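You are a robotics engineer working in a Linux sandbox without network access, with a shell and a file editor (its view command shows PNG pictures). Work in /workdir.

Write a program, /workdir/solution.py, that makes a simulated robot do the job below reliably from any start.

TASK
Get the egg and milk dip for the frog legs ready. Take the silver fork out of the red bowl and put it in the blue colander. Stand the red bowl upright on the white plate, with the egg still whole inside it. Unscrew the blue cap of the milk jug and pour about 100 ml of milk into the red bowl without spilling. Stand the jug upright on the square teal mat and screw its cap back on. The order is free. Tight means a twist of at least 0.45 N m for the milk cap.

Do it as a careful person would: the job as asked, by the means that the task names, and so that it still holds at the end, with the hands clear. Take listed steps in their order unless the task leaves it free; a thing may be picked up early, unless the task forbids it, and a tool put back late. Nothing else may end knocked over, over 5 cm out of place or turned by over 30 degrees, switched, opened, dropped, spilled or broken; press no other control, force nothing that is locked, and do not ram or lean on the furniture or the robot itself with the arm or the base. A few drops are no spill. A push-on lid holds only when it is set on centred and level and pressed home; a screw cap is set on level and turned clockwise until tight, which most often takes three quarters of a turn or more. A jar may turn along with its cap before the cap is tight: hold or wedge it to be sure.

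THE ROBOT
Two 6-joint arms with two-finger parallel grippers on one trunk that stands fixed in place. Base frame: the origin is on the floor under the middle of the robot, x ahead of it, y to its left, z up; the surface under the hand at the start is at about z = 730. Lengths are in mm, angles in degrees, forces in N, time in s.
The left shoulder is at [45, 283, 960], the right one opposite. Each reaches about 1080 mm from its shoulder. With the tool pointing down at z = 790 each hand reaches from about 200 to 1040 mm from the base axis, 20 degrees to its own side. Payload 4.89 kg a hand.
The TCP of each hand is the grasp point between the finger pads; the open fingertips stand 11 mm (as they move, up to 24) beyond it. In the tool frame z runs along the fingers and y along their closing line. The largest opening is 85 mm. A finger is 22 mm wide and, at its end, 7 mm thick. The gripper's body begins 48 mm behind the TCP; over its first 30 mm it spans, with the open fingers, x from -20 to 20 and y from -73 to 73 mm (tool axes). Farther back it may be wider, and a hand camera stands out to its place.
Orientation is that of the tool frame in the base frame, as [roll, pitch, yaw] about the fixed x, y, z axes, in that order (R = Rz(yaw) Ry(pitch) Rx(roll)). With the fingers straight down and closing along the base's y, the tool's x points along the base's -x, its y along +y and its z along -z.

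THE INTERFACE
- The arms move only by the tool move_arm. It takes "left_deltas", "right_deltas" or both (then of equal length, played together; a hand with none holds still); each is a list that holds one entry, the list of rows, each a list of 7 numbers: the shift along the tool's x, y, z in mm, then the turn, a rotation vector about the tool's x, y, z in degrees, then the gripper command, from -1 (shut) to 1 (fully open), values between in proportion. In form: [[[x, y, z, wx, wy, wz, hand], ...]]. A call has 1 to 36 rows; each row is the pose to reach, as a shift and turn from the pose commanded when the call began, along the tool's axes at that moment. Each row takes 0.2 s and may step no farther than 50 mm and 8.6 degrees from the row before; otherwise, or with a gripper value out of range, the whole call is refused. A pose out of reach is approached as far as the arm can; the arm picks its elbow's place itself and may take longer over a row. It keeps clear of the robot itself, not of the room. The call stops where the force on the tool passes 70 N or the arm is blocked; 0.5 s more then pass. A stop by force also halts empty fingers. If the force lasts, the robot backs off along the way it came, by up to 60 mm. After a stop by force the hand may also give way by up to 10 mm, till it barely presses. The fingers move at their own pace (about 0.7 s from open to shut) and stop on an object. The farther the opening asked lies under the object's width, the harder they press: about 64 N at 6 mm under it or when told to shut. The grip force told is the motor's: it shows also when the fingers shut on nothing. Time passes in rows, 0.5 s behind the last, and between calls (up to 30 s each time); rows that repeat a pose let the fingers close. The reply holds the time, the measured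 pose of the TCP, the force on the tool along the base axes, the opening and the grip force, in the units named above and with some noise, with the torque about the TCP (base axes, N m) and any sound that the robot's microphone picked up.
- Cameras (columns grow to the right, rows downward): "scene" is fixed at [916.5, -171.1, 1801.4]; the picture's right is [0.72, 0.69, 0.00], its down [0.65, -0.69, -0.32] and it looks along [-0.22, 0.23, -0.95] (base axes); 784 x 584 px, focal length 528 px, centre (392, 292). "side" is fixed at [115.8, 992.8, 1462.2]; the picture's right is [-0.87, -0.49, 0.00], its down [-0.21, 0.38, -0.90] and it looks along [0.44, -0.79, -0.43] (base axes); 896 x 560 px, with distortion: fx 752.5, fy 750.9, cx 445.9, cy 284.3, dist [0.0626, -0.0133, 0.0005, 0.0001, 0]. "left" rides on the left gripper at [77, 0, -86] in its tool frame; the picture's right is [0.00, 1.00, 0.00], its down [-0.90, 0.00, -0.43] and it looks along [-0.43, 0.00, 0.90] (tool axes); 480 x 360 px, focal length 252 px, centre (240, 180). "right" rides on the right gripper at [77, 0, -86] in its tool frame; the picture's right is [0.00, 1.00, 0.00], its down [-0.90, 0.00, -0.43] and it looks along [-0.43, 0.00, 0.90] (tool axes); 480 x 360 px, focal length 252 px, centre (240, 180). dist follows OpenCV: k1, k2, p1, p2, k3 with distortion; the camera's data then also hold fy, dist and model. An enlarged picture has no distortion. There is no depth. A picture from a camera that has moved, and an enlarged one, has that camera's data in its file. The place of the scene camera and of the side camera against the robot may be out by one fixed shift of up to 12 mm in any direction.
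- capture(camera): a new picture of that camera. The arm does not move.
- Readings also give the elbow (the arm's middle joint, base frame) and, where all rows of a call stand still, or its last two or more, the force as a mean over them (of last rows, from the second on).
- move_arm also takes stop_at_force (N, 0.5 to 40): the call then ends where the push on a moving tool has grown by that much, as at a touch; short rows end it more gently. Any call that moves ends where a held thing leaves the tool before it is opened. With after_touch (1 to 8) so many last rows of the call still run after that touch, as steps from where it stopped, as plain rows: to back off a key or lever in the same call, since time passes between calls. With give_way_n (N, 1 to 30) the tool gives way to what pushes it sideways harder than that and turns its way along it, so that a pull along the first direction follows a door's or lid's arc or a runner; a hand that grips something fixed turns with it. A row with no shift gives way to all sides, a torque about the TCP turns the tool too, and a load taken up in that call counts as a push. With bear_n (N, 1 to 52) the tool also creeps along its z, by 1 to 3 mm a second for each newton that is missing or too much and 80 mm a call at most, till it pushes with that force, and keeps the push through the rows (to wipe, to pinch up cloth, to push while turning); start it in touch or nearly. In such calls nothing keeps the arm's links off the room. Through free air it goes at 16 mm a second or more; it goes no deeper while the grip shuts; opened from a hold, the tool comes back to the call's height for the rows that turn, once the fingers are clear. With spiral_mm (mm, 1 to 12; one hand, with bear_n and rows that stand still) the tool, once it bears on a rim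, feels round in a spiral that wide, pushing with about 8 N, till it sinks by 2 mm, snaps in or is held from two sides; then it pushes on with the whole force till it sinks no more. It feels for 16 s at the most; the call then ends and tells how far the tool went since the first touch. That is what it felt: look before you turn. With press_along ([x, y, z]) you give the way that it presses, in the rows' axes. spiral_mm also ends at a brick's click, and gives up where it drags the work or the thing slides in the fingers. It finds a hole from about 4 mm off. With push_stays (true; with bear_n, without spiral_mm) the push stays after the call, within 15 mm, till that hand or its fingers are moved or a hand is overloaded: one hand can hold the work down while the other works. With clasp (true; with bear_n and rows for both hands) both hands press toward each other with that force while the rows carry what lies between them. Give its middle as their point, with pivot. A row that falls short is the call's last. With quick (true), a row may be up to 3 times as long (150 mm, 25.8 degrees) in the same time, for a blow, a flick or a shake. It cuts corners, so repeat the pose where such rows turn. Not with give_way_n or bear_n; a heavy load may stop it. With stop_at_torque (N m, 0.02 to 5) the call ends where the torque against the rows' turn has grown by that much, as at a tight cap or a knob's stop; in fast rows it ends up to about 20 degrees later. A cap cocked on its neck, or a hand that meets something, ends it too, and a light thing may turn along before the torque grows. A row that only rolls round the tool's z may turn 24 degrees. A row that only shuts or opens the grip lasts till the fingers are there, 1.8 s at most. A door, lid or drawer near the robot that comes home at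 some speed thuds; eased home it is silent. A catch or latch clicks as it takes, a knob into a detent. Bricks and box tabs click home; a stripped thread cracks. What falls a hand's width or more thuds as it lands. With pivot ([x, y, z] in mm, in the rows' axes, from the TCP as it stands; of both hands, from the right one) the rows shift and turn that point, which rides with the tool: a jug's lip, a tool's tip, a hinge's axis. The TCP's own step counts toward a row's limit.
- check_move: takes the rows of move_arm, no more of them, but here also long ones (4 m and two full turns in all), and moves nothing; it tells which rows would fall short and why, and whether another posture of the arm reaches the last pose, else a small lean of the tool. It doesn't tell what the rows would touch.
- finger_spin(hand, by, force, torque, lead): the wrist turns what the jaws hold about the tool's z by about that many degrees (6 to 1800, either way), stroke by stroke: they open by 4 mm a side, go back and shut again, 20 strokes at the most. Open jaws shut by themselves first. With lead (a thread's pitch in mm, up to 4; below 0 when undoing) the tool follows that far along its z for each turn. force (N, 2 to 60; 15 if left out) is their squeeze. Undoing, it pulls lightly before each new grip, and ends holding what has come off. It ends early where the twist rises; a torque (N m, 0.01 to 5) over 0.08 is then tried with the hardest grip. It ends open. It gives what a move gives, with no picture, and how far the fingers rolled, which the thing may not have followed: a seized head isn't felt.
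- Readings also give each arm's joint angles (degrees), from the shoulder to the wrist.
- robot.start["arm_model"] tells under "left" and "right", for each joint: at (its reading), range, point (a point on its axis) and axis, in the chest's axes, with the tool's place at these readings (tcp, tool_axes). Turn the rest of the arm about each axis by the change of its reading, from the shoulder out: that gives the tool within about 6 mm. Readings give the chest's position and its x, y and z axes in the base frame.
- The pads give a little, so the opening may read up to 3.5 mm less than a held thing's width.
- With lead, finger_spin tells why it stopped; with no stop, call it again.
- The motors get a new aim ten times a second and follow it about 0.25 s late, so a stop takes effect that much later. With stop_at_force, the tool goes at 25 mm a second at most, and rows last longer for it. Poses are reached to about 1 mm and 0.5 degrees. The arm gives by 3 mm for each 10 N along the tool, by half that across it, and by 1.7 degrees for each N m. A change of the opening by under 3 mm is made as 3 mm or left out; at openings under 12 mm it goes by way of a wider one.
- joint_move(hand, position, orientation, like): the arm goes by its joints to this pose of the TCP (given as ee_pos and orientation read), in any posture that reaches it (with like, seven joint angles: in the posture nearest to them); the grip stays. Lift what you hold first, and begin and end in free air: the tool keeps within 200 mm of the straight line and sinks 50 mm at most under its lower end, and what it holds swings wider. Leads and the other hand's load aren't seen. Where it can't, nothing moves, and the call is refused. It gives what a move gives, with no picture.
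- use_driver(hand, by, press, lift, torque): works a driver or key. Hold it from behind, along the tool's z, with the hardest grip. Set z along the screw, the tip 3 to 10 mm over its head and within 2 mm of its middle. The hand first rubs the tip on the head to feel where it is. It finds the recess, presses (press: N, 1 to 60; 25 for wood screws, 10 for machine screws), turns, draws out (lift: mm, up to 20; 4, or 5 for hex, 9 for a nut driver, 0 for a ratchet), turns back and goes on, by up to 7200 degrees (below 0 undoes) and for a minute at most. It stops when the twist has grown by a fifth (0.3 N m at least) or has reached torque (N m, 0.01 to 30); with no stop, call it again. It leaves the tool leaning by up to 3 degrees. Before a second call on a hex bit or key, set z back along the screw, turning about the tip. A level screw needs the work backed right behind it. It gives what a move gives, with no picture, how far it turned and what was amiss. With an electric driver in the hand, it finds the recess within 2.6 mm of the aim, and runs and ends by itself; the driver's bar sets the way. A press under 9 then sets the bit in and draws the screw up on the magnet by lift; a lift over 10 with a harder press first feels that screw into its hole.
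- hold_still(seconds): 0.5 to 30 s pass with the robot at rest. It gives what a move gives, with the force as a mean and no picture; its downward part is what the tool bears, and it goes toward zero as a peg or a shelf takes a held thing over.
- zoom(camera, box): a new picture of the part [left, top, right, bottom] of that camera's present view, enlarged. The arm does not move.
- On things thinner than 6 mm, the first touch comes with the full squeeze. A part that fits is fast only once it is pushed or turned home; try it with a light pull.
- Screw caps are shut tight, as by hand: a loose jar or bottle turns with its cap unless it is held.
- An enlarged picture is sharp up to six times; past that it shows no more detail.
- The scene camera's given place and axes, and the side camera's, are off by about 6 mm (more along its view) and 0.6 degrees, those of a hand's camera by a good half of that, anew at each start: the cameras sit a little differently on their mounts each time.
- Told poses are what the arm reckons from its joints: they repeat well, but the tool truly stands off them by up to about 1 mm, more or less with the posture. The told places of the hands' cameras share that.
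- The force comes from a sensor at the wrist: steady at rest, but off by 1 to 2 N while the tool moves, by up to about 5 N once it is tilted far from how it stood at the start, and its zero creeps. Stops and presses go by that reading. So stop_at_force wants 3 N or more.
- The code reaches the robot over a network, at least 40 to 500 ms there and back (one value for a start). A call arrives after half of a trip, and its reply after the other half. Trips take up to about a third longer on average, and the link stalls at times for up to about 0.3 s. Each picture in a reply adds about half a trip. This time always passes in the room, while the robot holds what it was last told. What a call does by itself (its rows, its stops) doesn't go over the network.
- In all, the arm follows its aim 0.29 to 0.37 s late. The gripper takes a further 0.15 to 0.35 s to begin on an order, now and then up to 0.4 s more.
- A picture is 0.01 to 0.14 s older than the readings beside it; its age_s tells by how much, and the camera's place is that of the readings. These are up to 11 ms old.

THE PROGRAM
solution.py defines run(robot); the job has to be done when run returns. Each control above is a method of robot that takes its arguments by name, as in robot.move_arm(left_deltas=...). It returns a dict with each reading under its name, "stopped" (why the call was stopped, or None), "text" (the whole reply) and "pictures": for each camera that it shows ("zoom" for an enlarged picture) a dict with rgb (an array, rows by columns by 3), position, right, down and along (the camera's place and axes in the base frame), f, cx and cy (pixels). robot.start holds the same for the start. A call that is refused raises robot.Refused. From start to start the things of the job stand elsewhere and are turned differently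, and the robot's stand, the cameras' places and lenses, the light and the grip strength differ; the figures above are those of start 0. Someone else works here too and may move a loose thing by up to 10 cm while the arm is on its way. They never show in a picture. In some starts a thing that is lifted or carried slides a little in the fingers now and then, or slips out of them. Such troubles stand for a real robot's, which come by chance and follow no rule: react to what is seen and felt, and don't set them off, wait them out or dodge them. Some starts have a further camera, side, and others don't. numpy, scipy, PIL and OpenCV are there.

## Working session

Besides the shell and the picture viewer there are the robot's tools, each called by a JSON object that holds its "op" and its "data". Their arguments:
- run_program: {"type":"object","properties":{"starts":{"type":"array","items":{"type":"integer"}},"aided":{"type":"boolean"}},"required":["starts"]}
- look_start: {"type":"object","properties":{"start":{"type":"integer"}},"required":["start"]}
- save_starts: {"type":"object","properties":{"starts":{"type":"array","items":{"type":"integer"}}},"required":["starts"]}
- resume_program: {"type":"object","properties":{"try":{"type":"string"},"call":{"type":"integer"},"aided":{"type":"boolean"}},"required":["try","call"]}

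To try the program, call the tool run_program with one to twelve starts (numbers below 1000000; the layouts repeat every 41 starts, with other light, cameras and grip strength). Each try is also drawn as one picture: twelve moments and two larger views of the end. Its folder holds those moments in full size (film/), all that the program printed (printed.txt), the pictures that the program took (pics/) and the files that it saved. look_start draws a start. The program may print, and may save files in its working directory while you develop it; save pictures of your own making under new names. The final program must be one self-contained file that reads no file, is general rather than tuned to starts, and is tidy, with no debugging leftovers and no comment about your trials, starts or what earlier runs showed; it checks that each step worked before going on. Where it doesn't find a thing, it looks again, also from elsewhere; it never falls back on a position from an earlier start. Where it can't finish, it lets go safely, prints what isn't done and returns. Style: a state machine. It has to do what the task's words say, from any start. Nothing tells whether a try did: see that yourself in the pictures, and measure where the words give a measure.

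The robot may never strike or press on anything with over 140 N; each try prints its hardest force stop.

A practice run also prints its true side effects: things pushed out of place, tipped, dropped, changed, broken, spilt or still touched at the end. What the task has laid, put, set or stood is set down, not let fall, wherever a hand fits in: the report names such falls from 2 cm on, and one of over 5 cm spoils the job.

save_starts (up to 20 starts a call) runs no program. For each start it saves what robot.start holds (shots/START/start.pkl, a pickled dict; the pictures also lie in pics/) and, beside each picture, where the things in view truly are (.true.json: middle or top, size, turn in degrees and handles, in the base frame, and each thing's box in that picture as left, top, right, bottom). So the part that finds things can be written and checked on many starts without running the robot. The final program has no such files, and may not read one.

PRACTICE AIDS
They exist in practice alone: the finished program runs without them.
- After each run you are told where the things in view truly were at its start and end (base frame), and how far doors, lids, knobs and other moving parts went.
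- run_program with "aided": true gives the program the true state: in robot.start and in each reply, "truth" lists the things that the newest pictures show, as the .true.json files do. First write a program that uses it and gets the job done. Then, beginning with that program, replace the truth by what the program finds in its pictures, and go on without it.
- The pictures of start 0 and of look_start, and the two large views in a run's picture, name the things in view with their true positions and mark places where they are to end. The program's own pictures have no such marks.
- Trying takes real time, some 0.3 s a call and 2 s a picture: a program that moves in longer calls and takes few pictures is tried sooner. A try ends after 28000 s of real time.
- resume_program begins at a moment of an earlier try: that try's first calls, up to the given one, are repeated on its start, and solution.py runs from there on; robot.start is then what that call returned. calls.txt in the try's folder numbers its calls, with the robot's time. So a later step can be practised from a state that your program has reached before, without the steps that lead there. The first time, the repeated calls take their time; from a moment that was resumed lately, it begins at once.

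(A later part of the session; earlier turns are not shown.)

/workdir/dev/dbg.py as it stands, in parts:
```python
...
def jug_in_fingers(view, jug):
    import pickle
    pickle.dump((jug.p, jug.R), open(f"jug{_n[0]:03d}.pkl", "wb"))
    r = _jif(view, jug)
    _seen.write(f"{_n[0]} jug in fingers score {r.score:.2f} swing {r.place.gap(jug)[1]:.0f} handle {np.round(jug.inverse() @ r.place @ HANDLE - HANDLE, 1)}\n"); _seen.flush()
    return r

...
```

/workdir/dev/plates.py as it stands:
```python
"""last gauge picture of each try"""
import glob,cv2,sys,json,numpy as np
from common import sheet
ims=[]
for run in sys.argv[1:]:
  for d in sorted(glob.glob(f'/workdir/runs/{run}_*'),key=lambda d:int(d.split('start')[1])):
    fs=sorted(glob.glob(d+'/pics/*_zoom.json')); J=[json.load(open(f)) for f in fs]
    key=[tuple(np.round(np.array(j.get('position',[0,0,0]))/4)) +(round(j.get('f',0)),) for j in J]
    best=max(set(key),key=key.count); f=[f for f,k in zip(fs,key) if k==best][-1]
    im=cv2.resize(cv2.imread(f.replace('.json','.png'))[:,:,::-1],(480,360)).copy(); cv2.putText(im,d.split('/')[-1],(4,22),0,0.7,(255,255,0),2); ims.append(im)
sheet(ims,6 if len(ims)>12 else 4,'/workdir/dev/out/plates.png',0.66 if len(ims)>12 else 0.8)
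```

{"op": "run_program", "data": {"starts": [77,78,79,80,81,83,85,86,87,88,89,102]}}

```text
start 77: the program ran to its end; ended at 555 s after 256 calls; force stops 0; side effects: none; picture: runs/047_start77/film.png
truly, at the start (base frame, mm): fork middle [944.0, -345.0, 877.0], turned 85.0 degrees; colander middle [920.0, -59.0, 780.0], turned -90.0 degrees; red bowl middle [957.0, -370.0, 861.0], turned -90.0 degrees; dinner plate middle [569.0, -243.0, 742.0], turned -170.0 degrees; milk jug middle [956.0, 132.0, 854.0], turned -66.0 degrees; silicone trivet middle [605.0, 19.0, 732.0], turned -105.0 degrees; dial middle [610.0, 300.0, 778.0], turned to 0.0 degrees (shut 0.0, open 355.0); milk cap middle [956.0, 132.0, 973.0], turned -66.0 degrees; kitchen timer middle [610.0, 300.0, 747.0], turned -90.0 degrees; cast iron skillet middle [957.0, -329.0, 844.0], turned 73.0 degrees; heat knob middle [685.0, -540.0, 772.0], turned to 0.0 degrees (shut 0.0, open 240.0)
truly, at the end (base frame, mm): fork middle [911.0, -60.0, 763.0], turned -165.0 degrees; colander middle [919.0, -60.0, 780.0], turned -89.0 degrees; red bowl middle [568.0, -243.0, 775.0], turned -95.0 degrees; dinner plate middle [569.0, -243.0, 742.0], turned -170.0 degrees; milk jug middle [606.0, 18.0, 858.0], turned -109.0 degrees; silicone trivet middle [605.0, 20.0, 732.0], turned -105.0 degrees; tongs middle [385.0, -515.0, 745.0], turned -90.0 degrees
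truly, parts that move: dial turns from 0 (shut) to 355 (open) degrees: 0 at the start, 0 to 0 on the way, 0 at the end; heat knob turns from 0 (shut) to 240 (open) degrees: 0 at the start, 0 to 0 on the way, 0 at the end; kitchen scale tare button slides from 0 (shut) to 2 (open) mm: -0 at the start, -0 to -0 on the way, -0 at the end
Poured about 100 ml.
The dip is ready.

start 78: the program ran to its end; ended at 561 s after 258 calls; force stops 0; side effects: none; picture: runs/047_start78/film.png
truly, at the start (base frame, mm): fork middle [945.0, -145.0, 877.0], turned 85.0 degrees; colander middle [920.0, 141.0, 780.0], turned -90.0 degrees; red bowl middle [957.0, -170.0, 861.0], turned -90.0 degrees; dinner plate middle [464.0, 26.0, 742.0], turned 91.0 degrees; milk jug middle [956.0, 332.0, 854.0], turned -66.0 degrees; silicone trivet middle [636.0, 340.0, 732.0], turned 49.0 degrees
truly, at the end (base frame, mm): fork middle [914.0, 140.0, 761.0], turned -166.0 degrees; colander middle [919.0, 140.0, 780.0], turned -89.0 degrees; red bowl middle [464.0, 26.0, 775.0], turned -87.0 degrees; dinner plate middle [464.0, 26.0, 742.0], turned 91.0 degrees; milk jug middle [641.0, 334.0, 858.0], turned -97.0 degrees; silicone trivet middle [636.0, 340.0, 732.0], turned 49.0 degrees; milk cap middle [641.0, 334.0, 977.0], turned 165.0 degrees; hot plate plug middle [600.0, -562.0, 812.0], turned -180.0 degrees
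truly, parts that move: dial turns from 0 (shut) to 355 (open) degrees: 0 at the start, 0 to 0 on the way, 0 at the end; kitchen scale tare button slides from 0 (shut) to 2 (open) mm: -0 at the start, -0 to -0 on the way, -0 at the end; heat knob turns from 0 (shut) to 240 (open) degrees: 0 at the start, 0 to 0 on the way, 0 at the end
Poured about 96 ml.
The dip is ready.

start 79: the program ran to its end; ended at 530 s after 251 calls; force stops 0; side effects: none; picture: runs/047_start79/film.png
truly, at the start (base frame, mm): fork middle [895.0, -195.0, 877.0], turned 85.0 degrees; colander middle [870.0, 91.0, 780.0], turned -90.0 degrees; red bowl middle [907.0, -220.0, 861.0], turned -90.0 degrees; dinner plate middle [497.0, -92.0, 742.0], turned 167.0 degrees; milk jug middle [906.0, 282.0, 854.0], turned -66.0 degrees; silicone trivet middle [360.0, 182.0, 732.0], turned 135.0 degrees
truly, at the end (base frame, mm): fork middle [863.0, 92.0, 761.0], turned -166.0 degrees; colander middle [869.0, 90.0, 780.0], turned -90.0 degrees; red bowl middle [496.0, -92.0, 775.0], turned -87.0 degrees; dinner plate middle [497.0, -92.0, 742.0], turned 167.0 degrees; milk jug middle [368.0, 185.0, 858.0], turned -74.0 degrees; silicone trivet middle [360.0, 182.0, 732.0], turned 135.0 degrees; milk cap middle [368.0, 185.0, 977.0], turned -164.0 degrees; hot plate plug middle [550.0, -612.0, 812.0], turned -180.0 degrees; dial middle [560.0, 450.0, 778.0], turned to 0.0 degrees (shut 0.0, open 355.0)
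truly, parts that move: dial turns from 0 (shut) to 355 (open) degrees: 0 at the start, 0 to 0 on the way, 0 at the end; heat knob turns from 0 (shut) to 240 (open) degrees: 0 at the start, 0 to 0 on the way, 0 at the end; kitchen scale tare button slides from 0 (shut) to 2 (open) mm: -0 at the start, -0 to -0 on the way, -0 at the end
Poured about 92 ml.
The dip is ready.

start 80: the program ran to its end; ended at 533 s after 242 calls; force stops 0; side effects: none; picture: runs/047_start80/film.png
truly, at the start (base frame, mm): fork middle [844.0, -245.0, 877.0], turned 85.0 degrees; colander middle [820.0, 41.0, 780.0], turned -90.0 degrees; red bowl middle [857.0, -270.0, 861.0], turned -90.0 degrees; dinner plate middle [364.0, -51.0, 742.0], turned -66.0 degrees; milk jug middle [856.0, 232.0, 854.0], turned -66.0 degrees; silicone trivet middle [633.0, 339.0, 732.0], turned -75.0 degrees; milk cap middle [856.0, 232.0, 973.0], turned -66.0 degrees; dial middle [510.0, 400.0, 778.0], turned to 0.0 degrees (shut 0.0, open 355.0); cast iron skillet middle [857.0, -229.0, 844.0], turned 73.0 degrees; heat knob middle [585.0, -440.0, 772.0], turned to 0.0 degrees (shut 0.0, open 240.0); hot plate middle [770.0, -325.0, 774.0], turned -90.0 degrees; egg middle [886.0, -269.0, 849.0], turned 172.0 degrees
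truly, at the end (base frame, mm): fork middle [813.0, 44.0, 761.0], turned -166.0 degrees; colander middle [819.0, 42.0, 780.0], turned -91.0 degrees; red bowl middle [364.0, -52.0, 775.0], turned -90.0 degrees; dinner plate middle [364.0, -51.0, 742.0], turned -66.0 degrees; milk jug middle [630.0, 337.0, 858.0], turned -92.0 degrees; silicone trivet middle [633.0, 339.0, 732.0], turned -75.0 degrees; milk cap middle [630.0, 337.0, 977.0], turned 175.0 degrees; hot plate plug middle [500.0, -662.0, 812.0], turned 180.0 degrees; dial middle [510.0, 400.0, 778.0], turned to 0.0 degrees (shut 0.0, open 355.0); kitchen scale tare button middle [484.0, 515.0, 749.0], slid to -0.0 (shut 0.0, open 2.0); tongs middle [285.0, -415.0, 745.0], turned -90.0 degrees
truly, parts that move: dial turns from 0 (shut) to 355 (open) degrees: 0 at the start, 0 to 0 on the way, 0 at the end; heat knob turns from 0 (shut) to 240 (open) degrees: 0 at the start, 0 to 0 on the way, 0 at the end; kitchen scale tare button slides from 0 (shut) to 2 (open) mm: -0 at the start, -0 to -0 on the way, -0 at the end
Poured about 92 ml.
The dip is ready.

start 81: the program ran to its end; ended at 542 s after 258 calls; force stops 0; side effects: none; picture: runs/047_start81/film.png
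truly, at the start (base frame, mm): fork middle [844.0, -295.0, 877.0], turned 85.0 degrees; colander middle [820.0, -9.0, 780.0], turned -90.0 degrees; red bowl middle [857.0, -320.0, 861.0], turned -90.0 degrees; dinner plate middle [422.0, -125.0, 742.0], turned 61.0 degrees; milk jug middle [856.0, 182.0, 854.0], turned -66.0 degrees; silicone trivet middle [495.0, 213.0, 732.0], turned 157.0 degrees; cast iron skillet middle [857.0, -279.0, 844.0], turned 73.0 degrees; heat knob middle [585.0, -490.0, 772.0], turned to 0.0 degrees (shut 0.0, open 240.0); hot plate middle [770.0, -375.0, 774.0], turned -90.0 degrees; egg middle [886.0, -319.0, 849.0], turned 172.0 degrees
truly, at the end (base frame, mm): fork middle [808.0, -12.0, 763.0], turned -167.0 degrees; colander middle [822.0, -9.0, 780.0], turned -90.0 degrees; red bowl middle [422.0, -125.0, 775.0], turned -92.0 degrees; dinner plate middle [422.0, -125.0, 742.0], turned 61.0 degrees; milk jug middle [494.0, 209.0, 858.0], turned -94.0 degrees; silicone trivet middle [494.0, 214.0, 732.0], turned 157.0 degrees; milk cap middle [494.0, 209.0, 977.0], turned 177.0 degrees; hot plate plug middle [500.0, -712.0, 812.0], turned 180.0 degrees; tongs middle [285.0, -465.0, 745.0], turned -90.0 degrees; kitchen scale tare button middle [484.0, 465.0, 749.0], slid to -0.0 (shut 0.0, open 2.0)
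truly, parts that move: heat knob turns from 0 (shut) to 240 (open) degrees: 0 at the start, 0 to 0 on the way, 0 at the end; kitchen scale tare button slides from 0 (shut) to 2 (open) mm: -0 at the start, -0 to -0 on the way, -0 at the end; dial turns from 0 (shut) to 355 (open) degrees: 0 at the start, 0 to 0 on the way, 0 at the end
Poured about 98 ml.
The dip is ready.

start 83: the program ran to its end; ended at 570 s after 257 calls; force stops 0; side effects: none; picture: runs/047_start83/film.png
truly, at the start (base frame, mm): fork middle [895.0, -295.0, 877.0], turned 85.0 degrees; colander middle [870.0, -9.0, 780.0], turned -90.0 degrees; red bowl middle [907.0, -320.0, 861.0], turned -90.0 degrees; dinner plate middle [416.0, 60.0, 742.0], turned -11.0 degrees; milk jug middle [906.0, 182.0, 854.0], turned -66.0 degrees; silicone trivet middle [662.0, 110.0, 732.0], turned -80.0 degrees; dial middle [560.0, 350.0, 778.0], turned to 0.0 degrees (shut 0.0, open 355.0); milk cap middle [906.0, 182.0, 973.0], turned -66.0 degrees; kitchen timer middle [560.0, 350.0, 747.0], turned -90.0 degrees
truly, at the end (base frame, mm): fork middle [865.0, -9.0, 761.0], turned -166.0 degrees; colander middle [868.0, -10.0, 780.0], turned -90.0 degrees; red bowl middle [416.0, 61.0, 775.0], turned -93.0 degrees; dinner plate middle [416.0, 60.0, 742.0], turned -12.0 degrees; milk jug middle [659.0, 109.0, 858.0], turned -103.0 degrees; silicone trivet middle [662.0, 110.0, 732.0], turned -80.0 degrees; tongs middle [335.0, -465.0, 745.0], turned -90.0 degrees; hot plate plug middle [550.0, -712.0, 812.0], turned -180.0 degrees
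truly, parts that move: dial turns from 0 (shut) to 355 (open) degrees: 0 at the start, 0 to 0 on the way, 0 at the end; kitchen scale tare button slides from 0 (shut) to 2 (open) mm: -0 at the start, -0 to -0 on the way, -0 at the end; heat knob turns from 0 (shut) to 240 (open) degrees: 0 at the start, 0 to 0 on the way, 0 at the end
Poured about 94 ml.
The dip is ready.

start 85: the program ran to its end; ended at 578 s after 288 calls; force stops 0; side effects: none; picture: runs/047_start85/film.png
truly, at the start (base frame, mm): fork middle [944.0, -345.0, 877.0], turned 85.0 degrees; colander middle [920.0, -59.0, 780.0], turned -90.0 degrees; red bowl middle [957.0, -370.0, 861.0], turned -90.0 degrees; dinner plate middle [466.0, -193.0, 742.0], turned 53.0 degrees; milk jug middle [956.0, 132.0, 854.0], turned -66.0 degrees; silicone trivet middle [611.0, 33.0, 732.0], turned 171.0 degrees
truly, at the end (base frame, mm): fork middle [910.0, -61.0, 763.0], turned -165.0 degrees; colander middle [918.0, -61.0, 780.0], turned -89.0 degrees; red bowl middle [466.0, -193.0, 775.0], turned -93.0 degrees; dinner plate middle [466.0, -193.0, 742.0], turned 53.0 degrees; milk jug middle [611.0, 27.0, 858.0], turned -111.0 degrees; silicone trivet middle [611.0, 33.0, 732.0], turned 171.0 degrees; tongs middle [385.0, -515.0, 745.0], turned -90.0 degrees
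truly, parts that move: dial turns from 0 (shut) to 355 (open) degrees: 0 at the start, 0 to 0 on the way, 0 at the end; kitchen scale tare button slides from 0 (shut) to 2 (open) mm: -0 at the start, -0 to -0 on the way, -0 at the end; heat knob turns from 0 (shut) to 240 (open) degrees: 0 at the start, 0 to 0 on the way, 0 at the end
The jug has slid in the fingers, and is to be set down and taken anew.
Poured about 92 ml.
The dip is ready.

start 86: the program ran to its end; ended at 561 s after 245 calls; force stops 0; side effects: none; picture: runs/047_start86/film.png
truly, at the start (base frame, mm): fork middle [894.0, -295.0, 877.0], turned 85.0 degrees; colander middle [870.0, -9.0, 780.0], turned -90.0 degrees; red bowl middle [907.0, -320.0, 861.0], turned -90.0 degrees; dinner plate middle [371.0, -207.0, 742.0], turned -91.0 degrees; milk jug middle [906.0, 182.0, 854.0], turned -66.0 degrees; silicone trivet middle [535.0, 186.0, 732.0], turned 99.0 degrees
truly, at the end (base frame, mm): fork middle [864.0, -9.0, 761.0], turned -165.0 degrees; colander middle [868.0, -10.0, 780.0], turned -89.0 degrees; red bowl middle [371.0, -208.0, 775.0], turned -94.0 degrees; dinner plate middle [371.0, -207.0, 742.0], turned -91.0 degrees; milk jug middle [534.0, 182.0, 858.0], turned -95.0 degrees; silicone trivet middle [535.0, 185.0, 732.0], turned 99.0 degrees; milk cap middle [534.0, 182.0, 977.0], turned 173.0 degrees; tongs middle [335.0, -465.0, 745.0], turned -90.0 degrees; hot plate plug middle [550.0, -712.0, 812.0], turned 180.0 degrees
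truly, parts that move: dial turns from 0 (shut) to 355 (open) degrees: 0 at the start, 0 to 0 on the way, 0 at the end; kitchen scale tare button slides from 0 (shut) to 2 (open) mm: -0 at the start, -0 to -0 on the way, -0 at the end; heat knob turns from 0 (shut) to 240 (open) degrees: 0 at the start, 0 to 0 on the way, 0 at the end
Poured about 96 ml.
The dip is ready.

start 87: the program ran to its end; ended at 540 s after 262 calls; force stops 0; side effects: none; picture: runs/047_start87/film.png
truly, at the start (base frame, mm): fork middle [844.0, -245.0, 877.0], turned 85.0 degrees; colander middle [820.0, 41.0, 780.0], turned -90.0 degrees; red bowl middle [857.0, -270.0, 861.0], turned -90.0 degrees; dinner plate middle [427.0, -144.0, 742.0], turned -7.0 degrees; milk jug middle [856.0, 232.0, 854.0], turned -66.0 degrees; silicone trivet middle [397.0, 162.0, 732.0], turned 37.0 degrees; milk cap middle [856.0, 232.0, 973.0], turned -66.0 degrees; dial middle [510.0, 400.0, 778.0], turned to 0.0 degrees (shut 0.0, open 355.0); kitchen timer middle [510.0, 400.0, 747.0], turned -90.0 degrees
truly, at the end (base frame, mm): fork middle [813.0, 40.0, 761.0], turned -164.0 degrees; colander middle [816.0, 39.0, 780.0], turned -88.0 degrees; red bowl middle [426.0, -145.0, 775.0], turned -90.0 degrees; dinner plate middle [427.0, -144.0, 742.0], turned -7.0 degrees; milk jug middle [403.0, 167.0, 858.0], turned -76.0 degrees; silicone trivet middle [397.0, 162.0, 732.0], turned 37.0 degrees; milk cap middle [403.0, 167.0, 977.0], turned -165.0 degrees; hot plate plug middle [500.0, -662.0, 812.0], turned 180.0 degrees; dial middle [510.0, 400.0, 778.0], turned to 0.0 degrees (shut 0.0, open 355.0); kitchen scale tare button middle [484.0, 515.0,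 749.0], slid to -0.0 (shut 0.0, open 2.0); tongs middle [285.0, -415.0, 745.0], turned -90.0 degrees
truly, parts that move: dial turns from 0 (shut) to 355 (open) degrees: 0 at the start, 0 to 0 on the way, 0 at the end; kitchen scale tare button slides from 0 (shut) to 2 (open) mm: -0 at the start, -0 to -0 on the way, -0 at the end; heat knob turns from 0 (shut) to 240 (open) degrees: 0 at the start, 0 to 0 on the way, 0 at the end
Poured about 95 ml.
RETURN_JUG: nothing is to be felt under the milk jug
The dip is ready.

start 88: the program ran to its end; ended at 509 s after 260 calls; force stops 0; side effects: none; picture: runs/047_start88/film.png
truly, at the start (base frame, mm): fork middle [844.0, -245.0, 877.0], turned 85.0 degrees; colander middle [820.0, 41.0, 780.0], turned -90.0 degrees; red bowl middle [857.0, -270.0, 861.0], turned -90.0 degrees; dinner plate middle [368.0, -95.0, 742.0], turned -93.0 degrees; milk jug middle [856.0, 232.0, 854.0], turned -66.0 degrees; silicone trivet middle [588.0, 153.0, 732.0], turned -12.0 degrees; milk cap middle [856.0, 232.0, 973.0], turned -66.0 degrees
truly, at the end (base frame, mm): fork middle [812.0, 42.0, 762.0], turned -165.0 degrees; colander middle [819.0, 41.0, 780.0], turned -90.0 degrees; red bowl middle [369.0, -96.0, 775.0], turned -89.0 degrees; dinner plate middle [368.0, -95.0, 742.0], turned -93.0 degrees; milk jug middle [586.0, 152.0, 858.0], turned -100.0 degrees; silicone trivet middle [588.0, 153.0, 732.0], turned -11.0 degrees; hot plate plug middle [500.0, -662.0, 812.0], turned 180.0 degrees; dial middle [510.0, 400.0, 778.0], turned to 0.0 degrees (shut 0.0, open 355.0); kitchen scale tare button middle [484.0, 515.0, 749.0], slid to -0.0 (shut 0.0, open 2.0); tongs middle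 [285.0, -415.0, 745.0], turned -90.0 degrees
truly, parts that move: dial turns from 0 (shut) to 355 (open) degrees: 0 at the start, 0 to 0 on the way, 0 at the end; kitchen scale tare button slides from 0 (shut) to 2 (open) mm: -0 at the start, -0 to -0 on the way, -0 at the end; heat knob turns from 0 (shut) to 240 (open) degrees: 0 at the start, 0 to 0 on the way, 0 at the end
Poured about 98 ml.
The dip is ready.

start 89: the program ran to its end; ended at 580 s after 242 calls; force stops 0; side effects: none; picture: runs/047_start89/film.png
truly, at the start (base frame, mm): fork middle [844.0, -245.0, 877.0], turned 85.0 degrees; colander middle [820.0, 41.0, 780.0], turned -90.0 degrees; red bowl middle [857.0, -270.0, 861.0], turned -90.0 degrees; dinner plate middle [372.0, -43.0, 742.0], turned 170.0 degrees; milk jug middle [856.0, 232.0, 854.0], turned -66.0 degrees; silicone trivet middle [412.0, 198.0, 732.0], turned -123.0 degrees; milk cap middle [856.0, 232.0, 973.0], turned -66.0 degrees
truly, at the end (base frame, mm): fork middle [809.0, 41.0, 763.0], turned -166.0 degrees; colander middle [818.0, 41.0, 780.0], turned -90.0 degrees; red bowl middle [372.0, -44.0, 775.0], turned -89.0 degrees; dinner plate middle [372.0, -43.0, 742.0], turned 170.0 degrees; milk jug middle [415.0, 199.0, 858.0], turned -75.0 degrees; silicone trivet middle [412.0, 198.0, 732.0], turned -123.0 degrees; milk cap middle [415.0, 199.0, 977.0], turned -164.0 degrees; hot plate plug middle [500.0, -662.0, 812.0], turned 180.0 degrees; dial middle [510.0, 400.0, 778.0], turned to 0.0 degrees (shut 0.0, open 355.0); kitchen scale tare button middle [484.0, 515.0, 749.0], slid to -0.0 (shut 0.0, open 2.0); tongs middle [285.0, -415.0, 745.0], turned -90.0 degrees
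truly, parts that move: dial turns from 0 (shut) to 355 (open) degrees: 0 at the start, 0 to 0 on the way, 0 at the end; kitchen scale tare button slides from 0 (shut) to 2 (open) mm: -0 at the start, -0 to -0 on the way, -0 at the end; heat knob turns from 0 (shut) to 240 (open) degrees: 0 at the start, 0 to 0 on the way, 0 at the end
Poured about 96 ml.
The dip is ready.

start 102: the program ran to its end; ended at 513 s after 249 calls; force stops 0; side effects: none; picture: runs/047_start102/film.png
truly, at the start (base frame, mm): fork middle [844.0, -195.0, 877.0], turned 85.0 degrees; colander middle [820.0, 91.0, 780.0], turned -90.0 degrees; red bowl middle [857.0, -220.0, 861.0], turned -90.0 degrees; dinner plate middle [328.0, 0.0, 742.0], turned 84.0 degrees; milk jug middle [856.0, 282.0, 854.0], turned -66.0 degrees; silicone trivet middle [513.0, 274.0, 732.0], turned 139.0 degrees; heat knob middle [585.0, -390.0, 772.0], turned to 0.0 degrees (shut 0.0, open 240.0); milk cap middle [856.0, 282.0, 973.0], turned -66.0 degrees
truly, at the end (base frame, mm): fork middle [815.0, 91.0, 762.0], turned -165.0 degrees; colander middle [819.0, 91.0, 780.0], turned -90.0 degrees; red bowl middle [328.0, -2.0, 775.0], turned -26.0 degrees; dinner plate middle [328.0, 0.0, 742.0], turned 84.0 degrees; milk jug middle [515.0, 271.0, 858.0], turned -91.0 degrees; silicone trivet middle [513.0, 274.0, 732.0], turned 139.0 degrees; milk cap middle [515.0, 271.0, 977.0], turned -175.0 degrees; hot plate plug middle [500.0, -612.0, 812.0], turned 180.0 degrees; dial middle [510.0, 450.0, 778.0], turned to 0.0 degrees (shut 0.0, open 355.0); kitchen scale tare button middle [484.0, 565.0, 749.0], slid to -0.0 (shut 0.0, open 2.0)
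truly, parts that move: heat knob turns from 0 (shut) to 240 (open) degrees: 0 at the start, 0 to 0 on the way, 0 at the end; dial turns from 0 (shut) to 355 (open) degrees: 0 at the start, 0 to 0 on the way, 0 at the end; kitchen scale tare button slides from 0 (shut) to 2 (open) mm: -0 at the start, -0 to -0 on the way, -0 at the end
Poured about 92 ml.
The dip is ready.
```

```bash
cd /workdir/dev; python3 plates.py 047; cd ../runs; for d in 047_*; do echo $d $(grep -h "fingers" $d/seen.txt | sed -E 's/^[0-9]+ //; s/ in fingers score//; s/ +/ /g' | tr '\n' ';'); done; grep -E "return_jug|recover" 047_start87/log.txt | cut -c1-215; grep fingers 047_start87/seen.txt
```

```text
047_start102 jug 0.68 swing 3 handle [ 0.2 -0. -4. ];jug 0.60 swing 3 handle [ 0.2 0. -4. ];cap 0.68 [ 0.2 0.2 -0.9];
047_start77 jug 0.67 swing 0 handle [-0. 0. -4.];jug 0.59 swing 1 handle [-2. 0. -2.];cap 0.82 [ 0.2 -0.8 -0.1];
047_start78 jug 0.69 swing 1 handle [ 2. -0. -2.];jug 0.60 swing 1 handle [-0. 0. -2.];cap 0.73 [-1. 0.8 -0.5];
047_start79 jug 0.72 swing 1 handle [ 1.9 0. -6. ];jug 0.50 swing 2 handle [ 0.3 -0. -8. ];cap 0.87 [ 0.5 -0.6 -0.5];
047_start80 jug 0.74 swing 1 handle [-0. -0. 0.];jug 0.57 swing 1 handle [ 1.8 0. -10. ];cap 0.81 [ 0.2 -0.4 -0.4];
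047_start81 jug 0.64 swing 0 handle [ 2. 0. -2.];jug 0.59 swing 0 handle [-2. 0. -6.];cap 0.77 [-0.8 0.7 0.5];
047_start83 jug 0.64 swing 1 handle [ 1.9 -0. -4. ];jug 0.60 swing 0 handle [ 0. 0. -6.];cap 0.66 [-0.9 0.1 -1. ];
047_start85 jug 0.75 swing 2 handle [ 6.6 0. -40.3];jug 0.61 swing 3 handle [ 5.8 -0. -42.4];jug 0.77 swing 4 handle [-0.1 0. -2. ];jug 0.62 swing 7 handle [-0.5 0. -4. ];cap 0.81 [1.1 0.2 0.2];
047_start86 jug 0.63 swing 0 handle [-0. 0. -0.];jug 0.60 swing 0 handle [-0. 0. -4.];cap 0.71 [-0.5 -0.5 -0.7];
047_start87 jug 0.61 swing 2 handle [ 0.1 -0. -2. ];jug 0.42 swing 8 handle [ 8.4 -0. -31.1];jug 0.49 swing 3 handle [ 0.4 -0. -8. ];cap 0.83 [ 0.6 0.5 -0.6];
047_start88 jug 0.64 swing 0 handle [-0. 0. -4.];jug 0.57 swing 0 handle [-0. 0. -6.];cap 0.73 [-0.5 -0.3 -1.1];
047_start89 jug 0.67 swing 1 handle [ 0. 0. -2.];jug 0.53 swing 1 handle [ 2.1 0. -6. ];cap 0.79 [-0.4 -0. 0.4];
209 t400.3 zoom scene zoom<glance<_glance2<was_moved<return_jug<run
210 t403.1 move_arm  play<follow<go<carry_jug<return_jug<run right p[349, -222, 1046] w15.5 g59.2 F[-0.3, 0.7, -2.6] M[0.03, -0.19, 0.0]
211 t408.3 move_arm  play<follow<carry_jug<return_jug<run<run right p[371, 112, 1049] w15.5 g58.5 F[-0.5, 2.6, -3.6] M[-0.24, -0.01, -0.19]
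212 t410.6 move_arm  play<follow<go<return_jug<run<run right p[373, 113, 986] w15.5 g59.1 F[-0.3, 2.8, -3.5] M[-0.25, 0.0, -0.19]
213 t415.7 move_arm  play<follow<travel<mat_under<return_jug<run left p[409, 320, 1094] w42.5 g20.0 F[0.0, 0.4, -0.2] M[-0.05, 0.02, 0.03]
214 t415.7 zoom left zoom<zoom<glance<_glance2<mat_under<return_jug
215 t415.7 capture left look<regard_jug<return_jug<run<run<<module>
216 t420.4 move_arm  play<follow<go<lower<set_jug_down<return_jug right p[374, 116, 978] w15.5 g59.0 F[-0.4, 3.2, -3.7] M[-0.25, 0.0, -0.23]
217 t426.7 move_arm  play<feel<lower<set_jug_down<return_jug<run right p[374, 117, 920] w15.5 g57.8 F[-0.7, 3.0, -3.8] M[-0.23, -0.03, -0.24]
218 t431.7 move_arm  play<follow<travel<recover<run<run left p[361, 520, 1170] w42.5 g20.4 F[0.0, -0.5, -0.8] M[0.11, 0.02, -0.02]
219 t431.7 zoom scene zoom<glance<_glance2<was_moved<return_jug<run
220 t435.5 move_arm  play<follow<go<carry_jug<return_jug<run right p[374, 117, 1077] w15.5 g58.3 F[-0.6, 3.3, -4.3] M[-0.19, -0.06, -0.27]
221 t437.2 move_arm  play<follow<carry_jug<return_jug<run<run right p[374, 116, 1077] w15.5 g58.6 F[-1.1, 3.5, -4.8] M[-0.15, -0.12, -0.32]
222 t439.6 move_arm  play<follow<go<return_jug<run<run right p[374, 116, 1015] w15.5 g58.6 F[-0.9, 3.7, -3.8] M[-0.27, -0.05, -0.3]
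223 t444.7 move_arm  play<follow<travel<mat_under<return_jug<run left p[408, 320, 1095] w42.5 g20.3 F[0.3, 0.4, -0.7] M[-0.05, 0.09, 0.01]
224 t444.7 zoom left zoom<zoom<glance<_glance2<mat_under<return_jug
225 t444.7 capture left look<regard_jug<return_jug<run<run<<module>
226 t449.5 move_arm  play<follow<go<lower<set_jug_down<return_jug right p[372, 113, 955] w15.5 g59.0 F[-0.3, 3.0, -3.5] M[-0.26, 0.0, -0.18]
227 t454.1 move_arm  play<feel<lower<set_jug_down<return_jug<run right p[372, 113, 920] w15.5 g58.7 F[-0.4, 3.3, -3.1] M[-0.28, -0.05, -0.23] STOP stopped in row 20 (right hand): the force on the tool changed by as 
228 t456.0 move_arm  play<grip<let_go<leave<set_jug_down<return_jug right p[372, 113, 919] w47.7 g0.1 F[-0.7, 3.3, -0.9] M[-0.16, -0.09, -0.25]
229 t458.3 move_arm  play<follow<go<leave<set_jug_down<return_jug right p[345, 60, 964] w47.7 g0.0 F[-0.6, 3.4, -1.6] M[-0.1, -0.12, -0.25]
231 t462.4 move_arm  play<follow<travel<locate<check_jug_on_mat<return_jug left p[438, 148, 1098] w42.5 g19.5 F[-0.6, 0.0, 0.1] M[0.01, -0.05, 0.0]
150 jug in fingers score 0.61 swing 2 handle [ 0.1 -0.  -2. ]
215 jug in fingers score 0.42 swing 8 handle [  8.4  -0.  -31.1]
225 jug in fingers score 0.49 swing 3 handle [ 0.4 -0.  -8. ]
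244 cap in fingers score 0.83 [ 0.6  0.5 -0.6]
```

View /workdir/dev/out/plates.png

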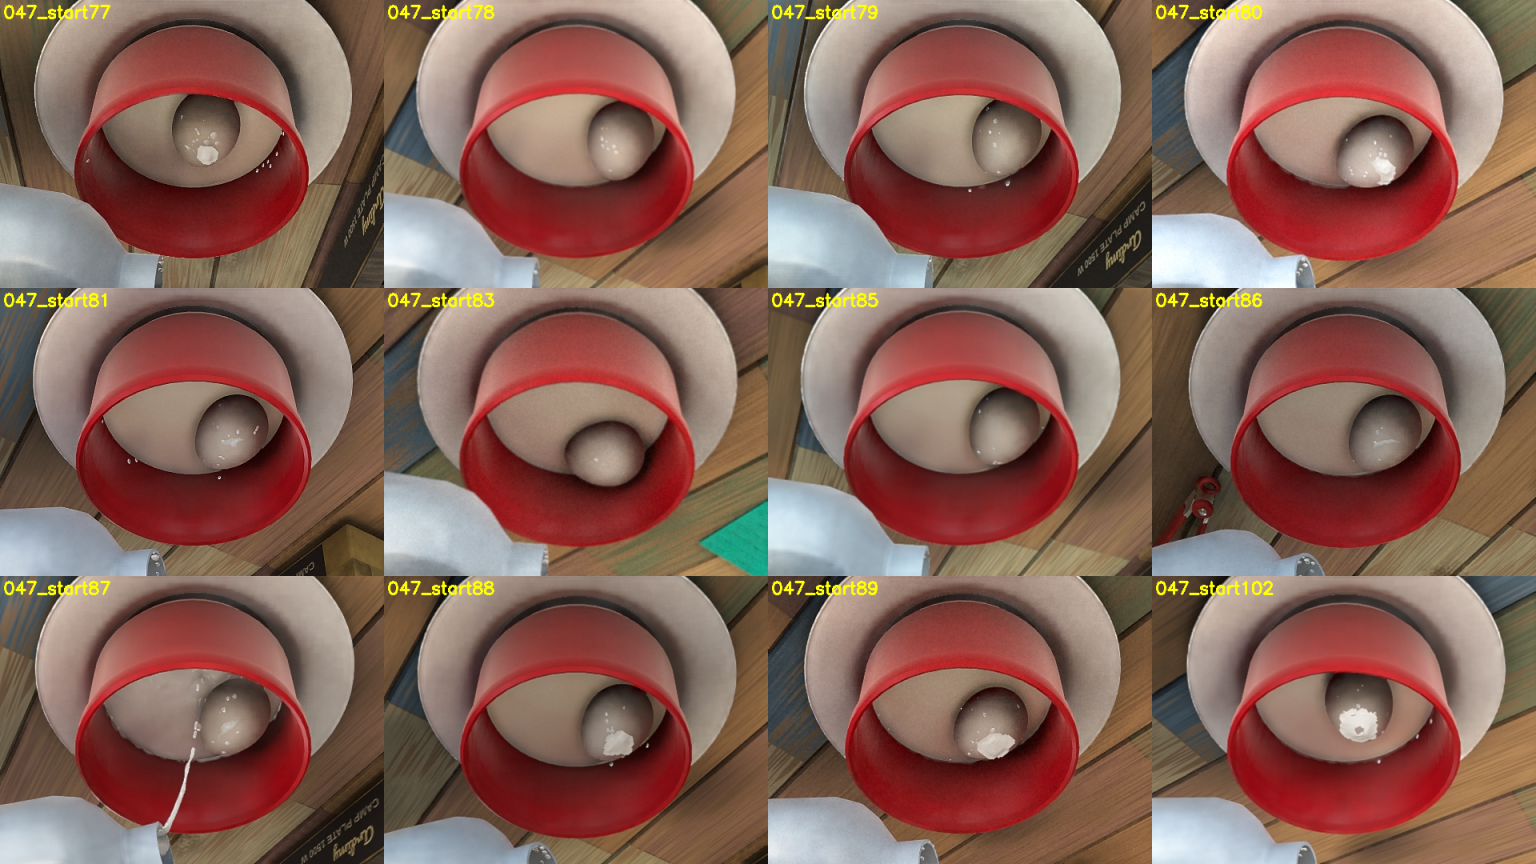

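```bash
cd /workdir/dev; ls; ls src; cat build.py; cat plates.py; ls /workdir; ls -d /workdir/*/ | tail -20
```

```text
bowlonly.py
build.py
chk.py
common.py
d2.py
d3.py
dbg.py
dry.py
e1.py
e2.py
e3.py
e4.py
e5.py
e6.py
e7.py
forkswing.py
hang.py
inj.py
keys.py
lg
lib0.py
lint.py
mkres.py
out
plan.py
plates.py
res1.py
res2.py
res3.py
res4.py
res5.py
reshead.py
rs.py
sh
sh.py
shallow.py
sol.py
solution_037.py
src
src_bak_0940
src_bak_1040
src_bak_1215
t1.py
t10.py
t11.py
t12.py
t13.py
t14.py
t15.py
t16.py
t2.py
t3.py
t30.py
t31.py
t32.py
t33.py
t34.py
t35.py
t36.py
t37.py
t38.py
t39.py
t4.py
t40.py
t41.py
t42.py
t43.py
t44.py
t45.py
t46.py
t47.py
t48.py
t49.py
t5.py
t50.py
t51.py
t52.py
t53.py
t54.py
t55.py
t56.py
t57.py
t58.py
t59.py
t6.py
t7.py
t8.py
t9.py
tA.py
weigh.py
x1.py
10_head.py
20_view.py
30_shapes.py
40_parts.py
50_arm.py
60_cell.py
70_job.py
import glob,sys
src=''.join(open(f).read() for f in sorted(glob.glob('/workdir/dev/src/*.py')))
open('/workdir/dev/sol.py','w').write(src)
if len(sys.argv)>1:
    extra=''.join(open(f).read() for f in sys.argv[1:] if f!='final')
    open('/workdir/solution.py','w').write(src+extra)
"""last gauge picture of each try"""
import glob,cv2,sys,json,numpy as np
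from common import sheet
ims=[]
for run in sys.argv[1:]:
  for d in sorted(glob.glob(f'/workdir/runs/{run}_*'),key=lambda d:int(d.split('start')[1])):
    fs=sorted(glob.glob(d+'/pics/*_zoom.json')); J=[json.load(open(f)) for f in fs]
    key=[tuple(np.round(np.array(j.get('position',[0,0,0]))/4)) +(round(j.get('f',0)),) for j in J]
    best=max(set(key),key=key.count); f=[f for f,k in zip(fs,key) if k==best][-1]
    im=cv2.resize(cv2.imread(f.replace('.json','.png'))[:,:,::-1],(480,360)).copy(); cv2.putText(im,d.split('/')[-1],(4,22),0,0.7,(255,255,0),2); ims.append(im)
sheet(ims,6 if len(ims)>12 else 4,'/workdir/dev/out/plates.png',0.66 if len(ims)>12 else 0.8)
dev
pics
runs
shots
solution.py
start0
v
/workdir/dev/
/workdir/pics/
/workdir/runs/
/workdir/shots/
/workdir/start0/
/workdir/v/
```

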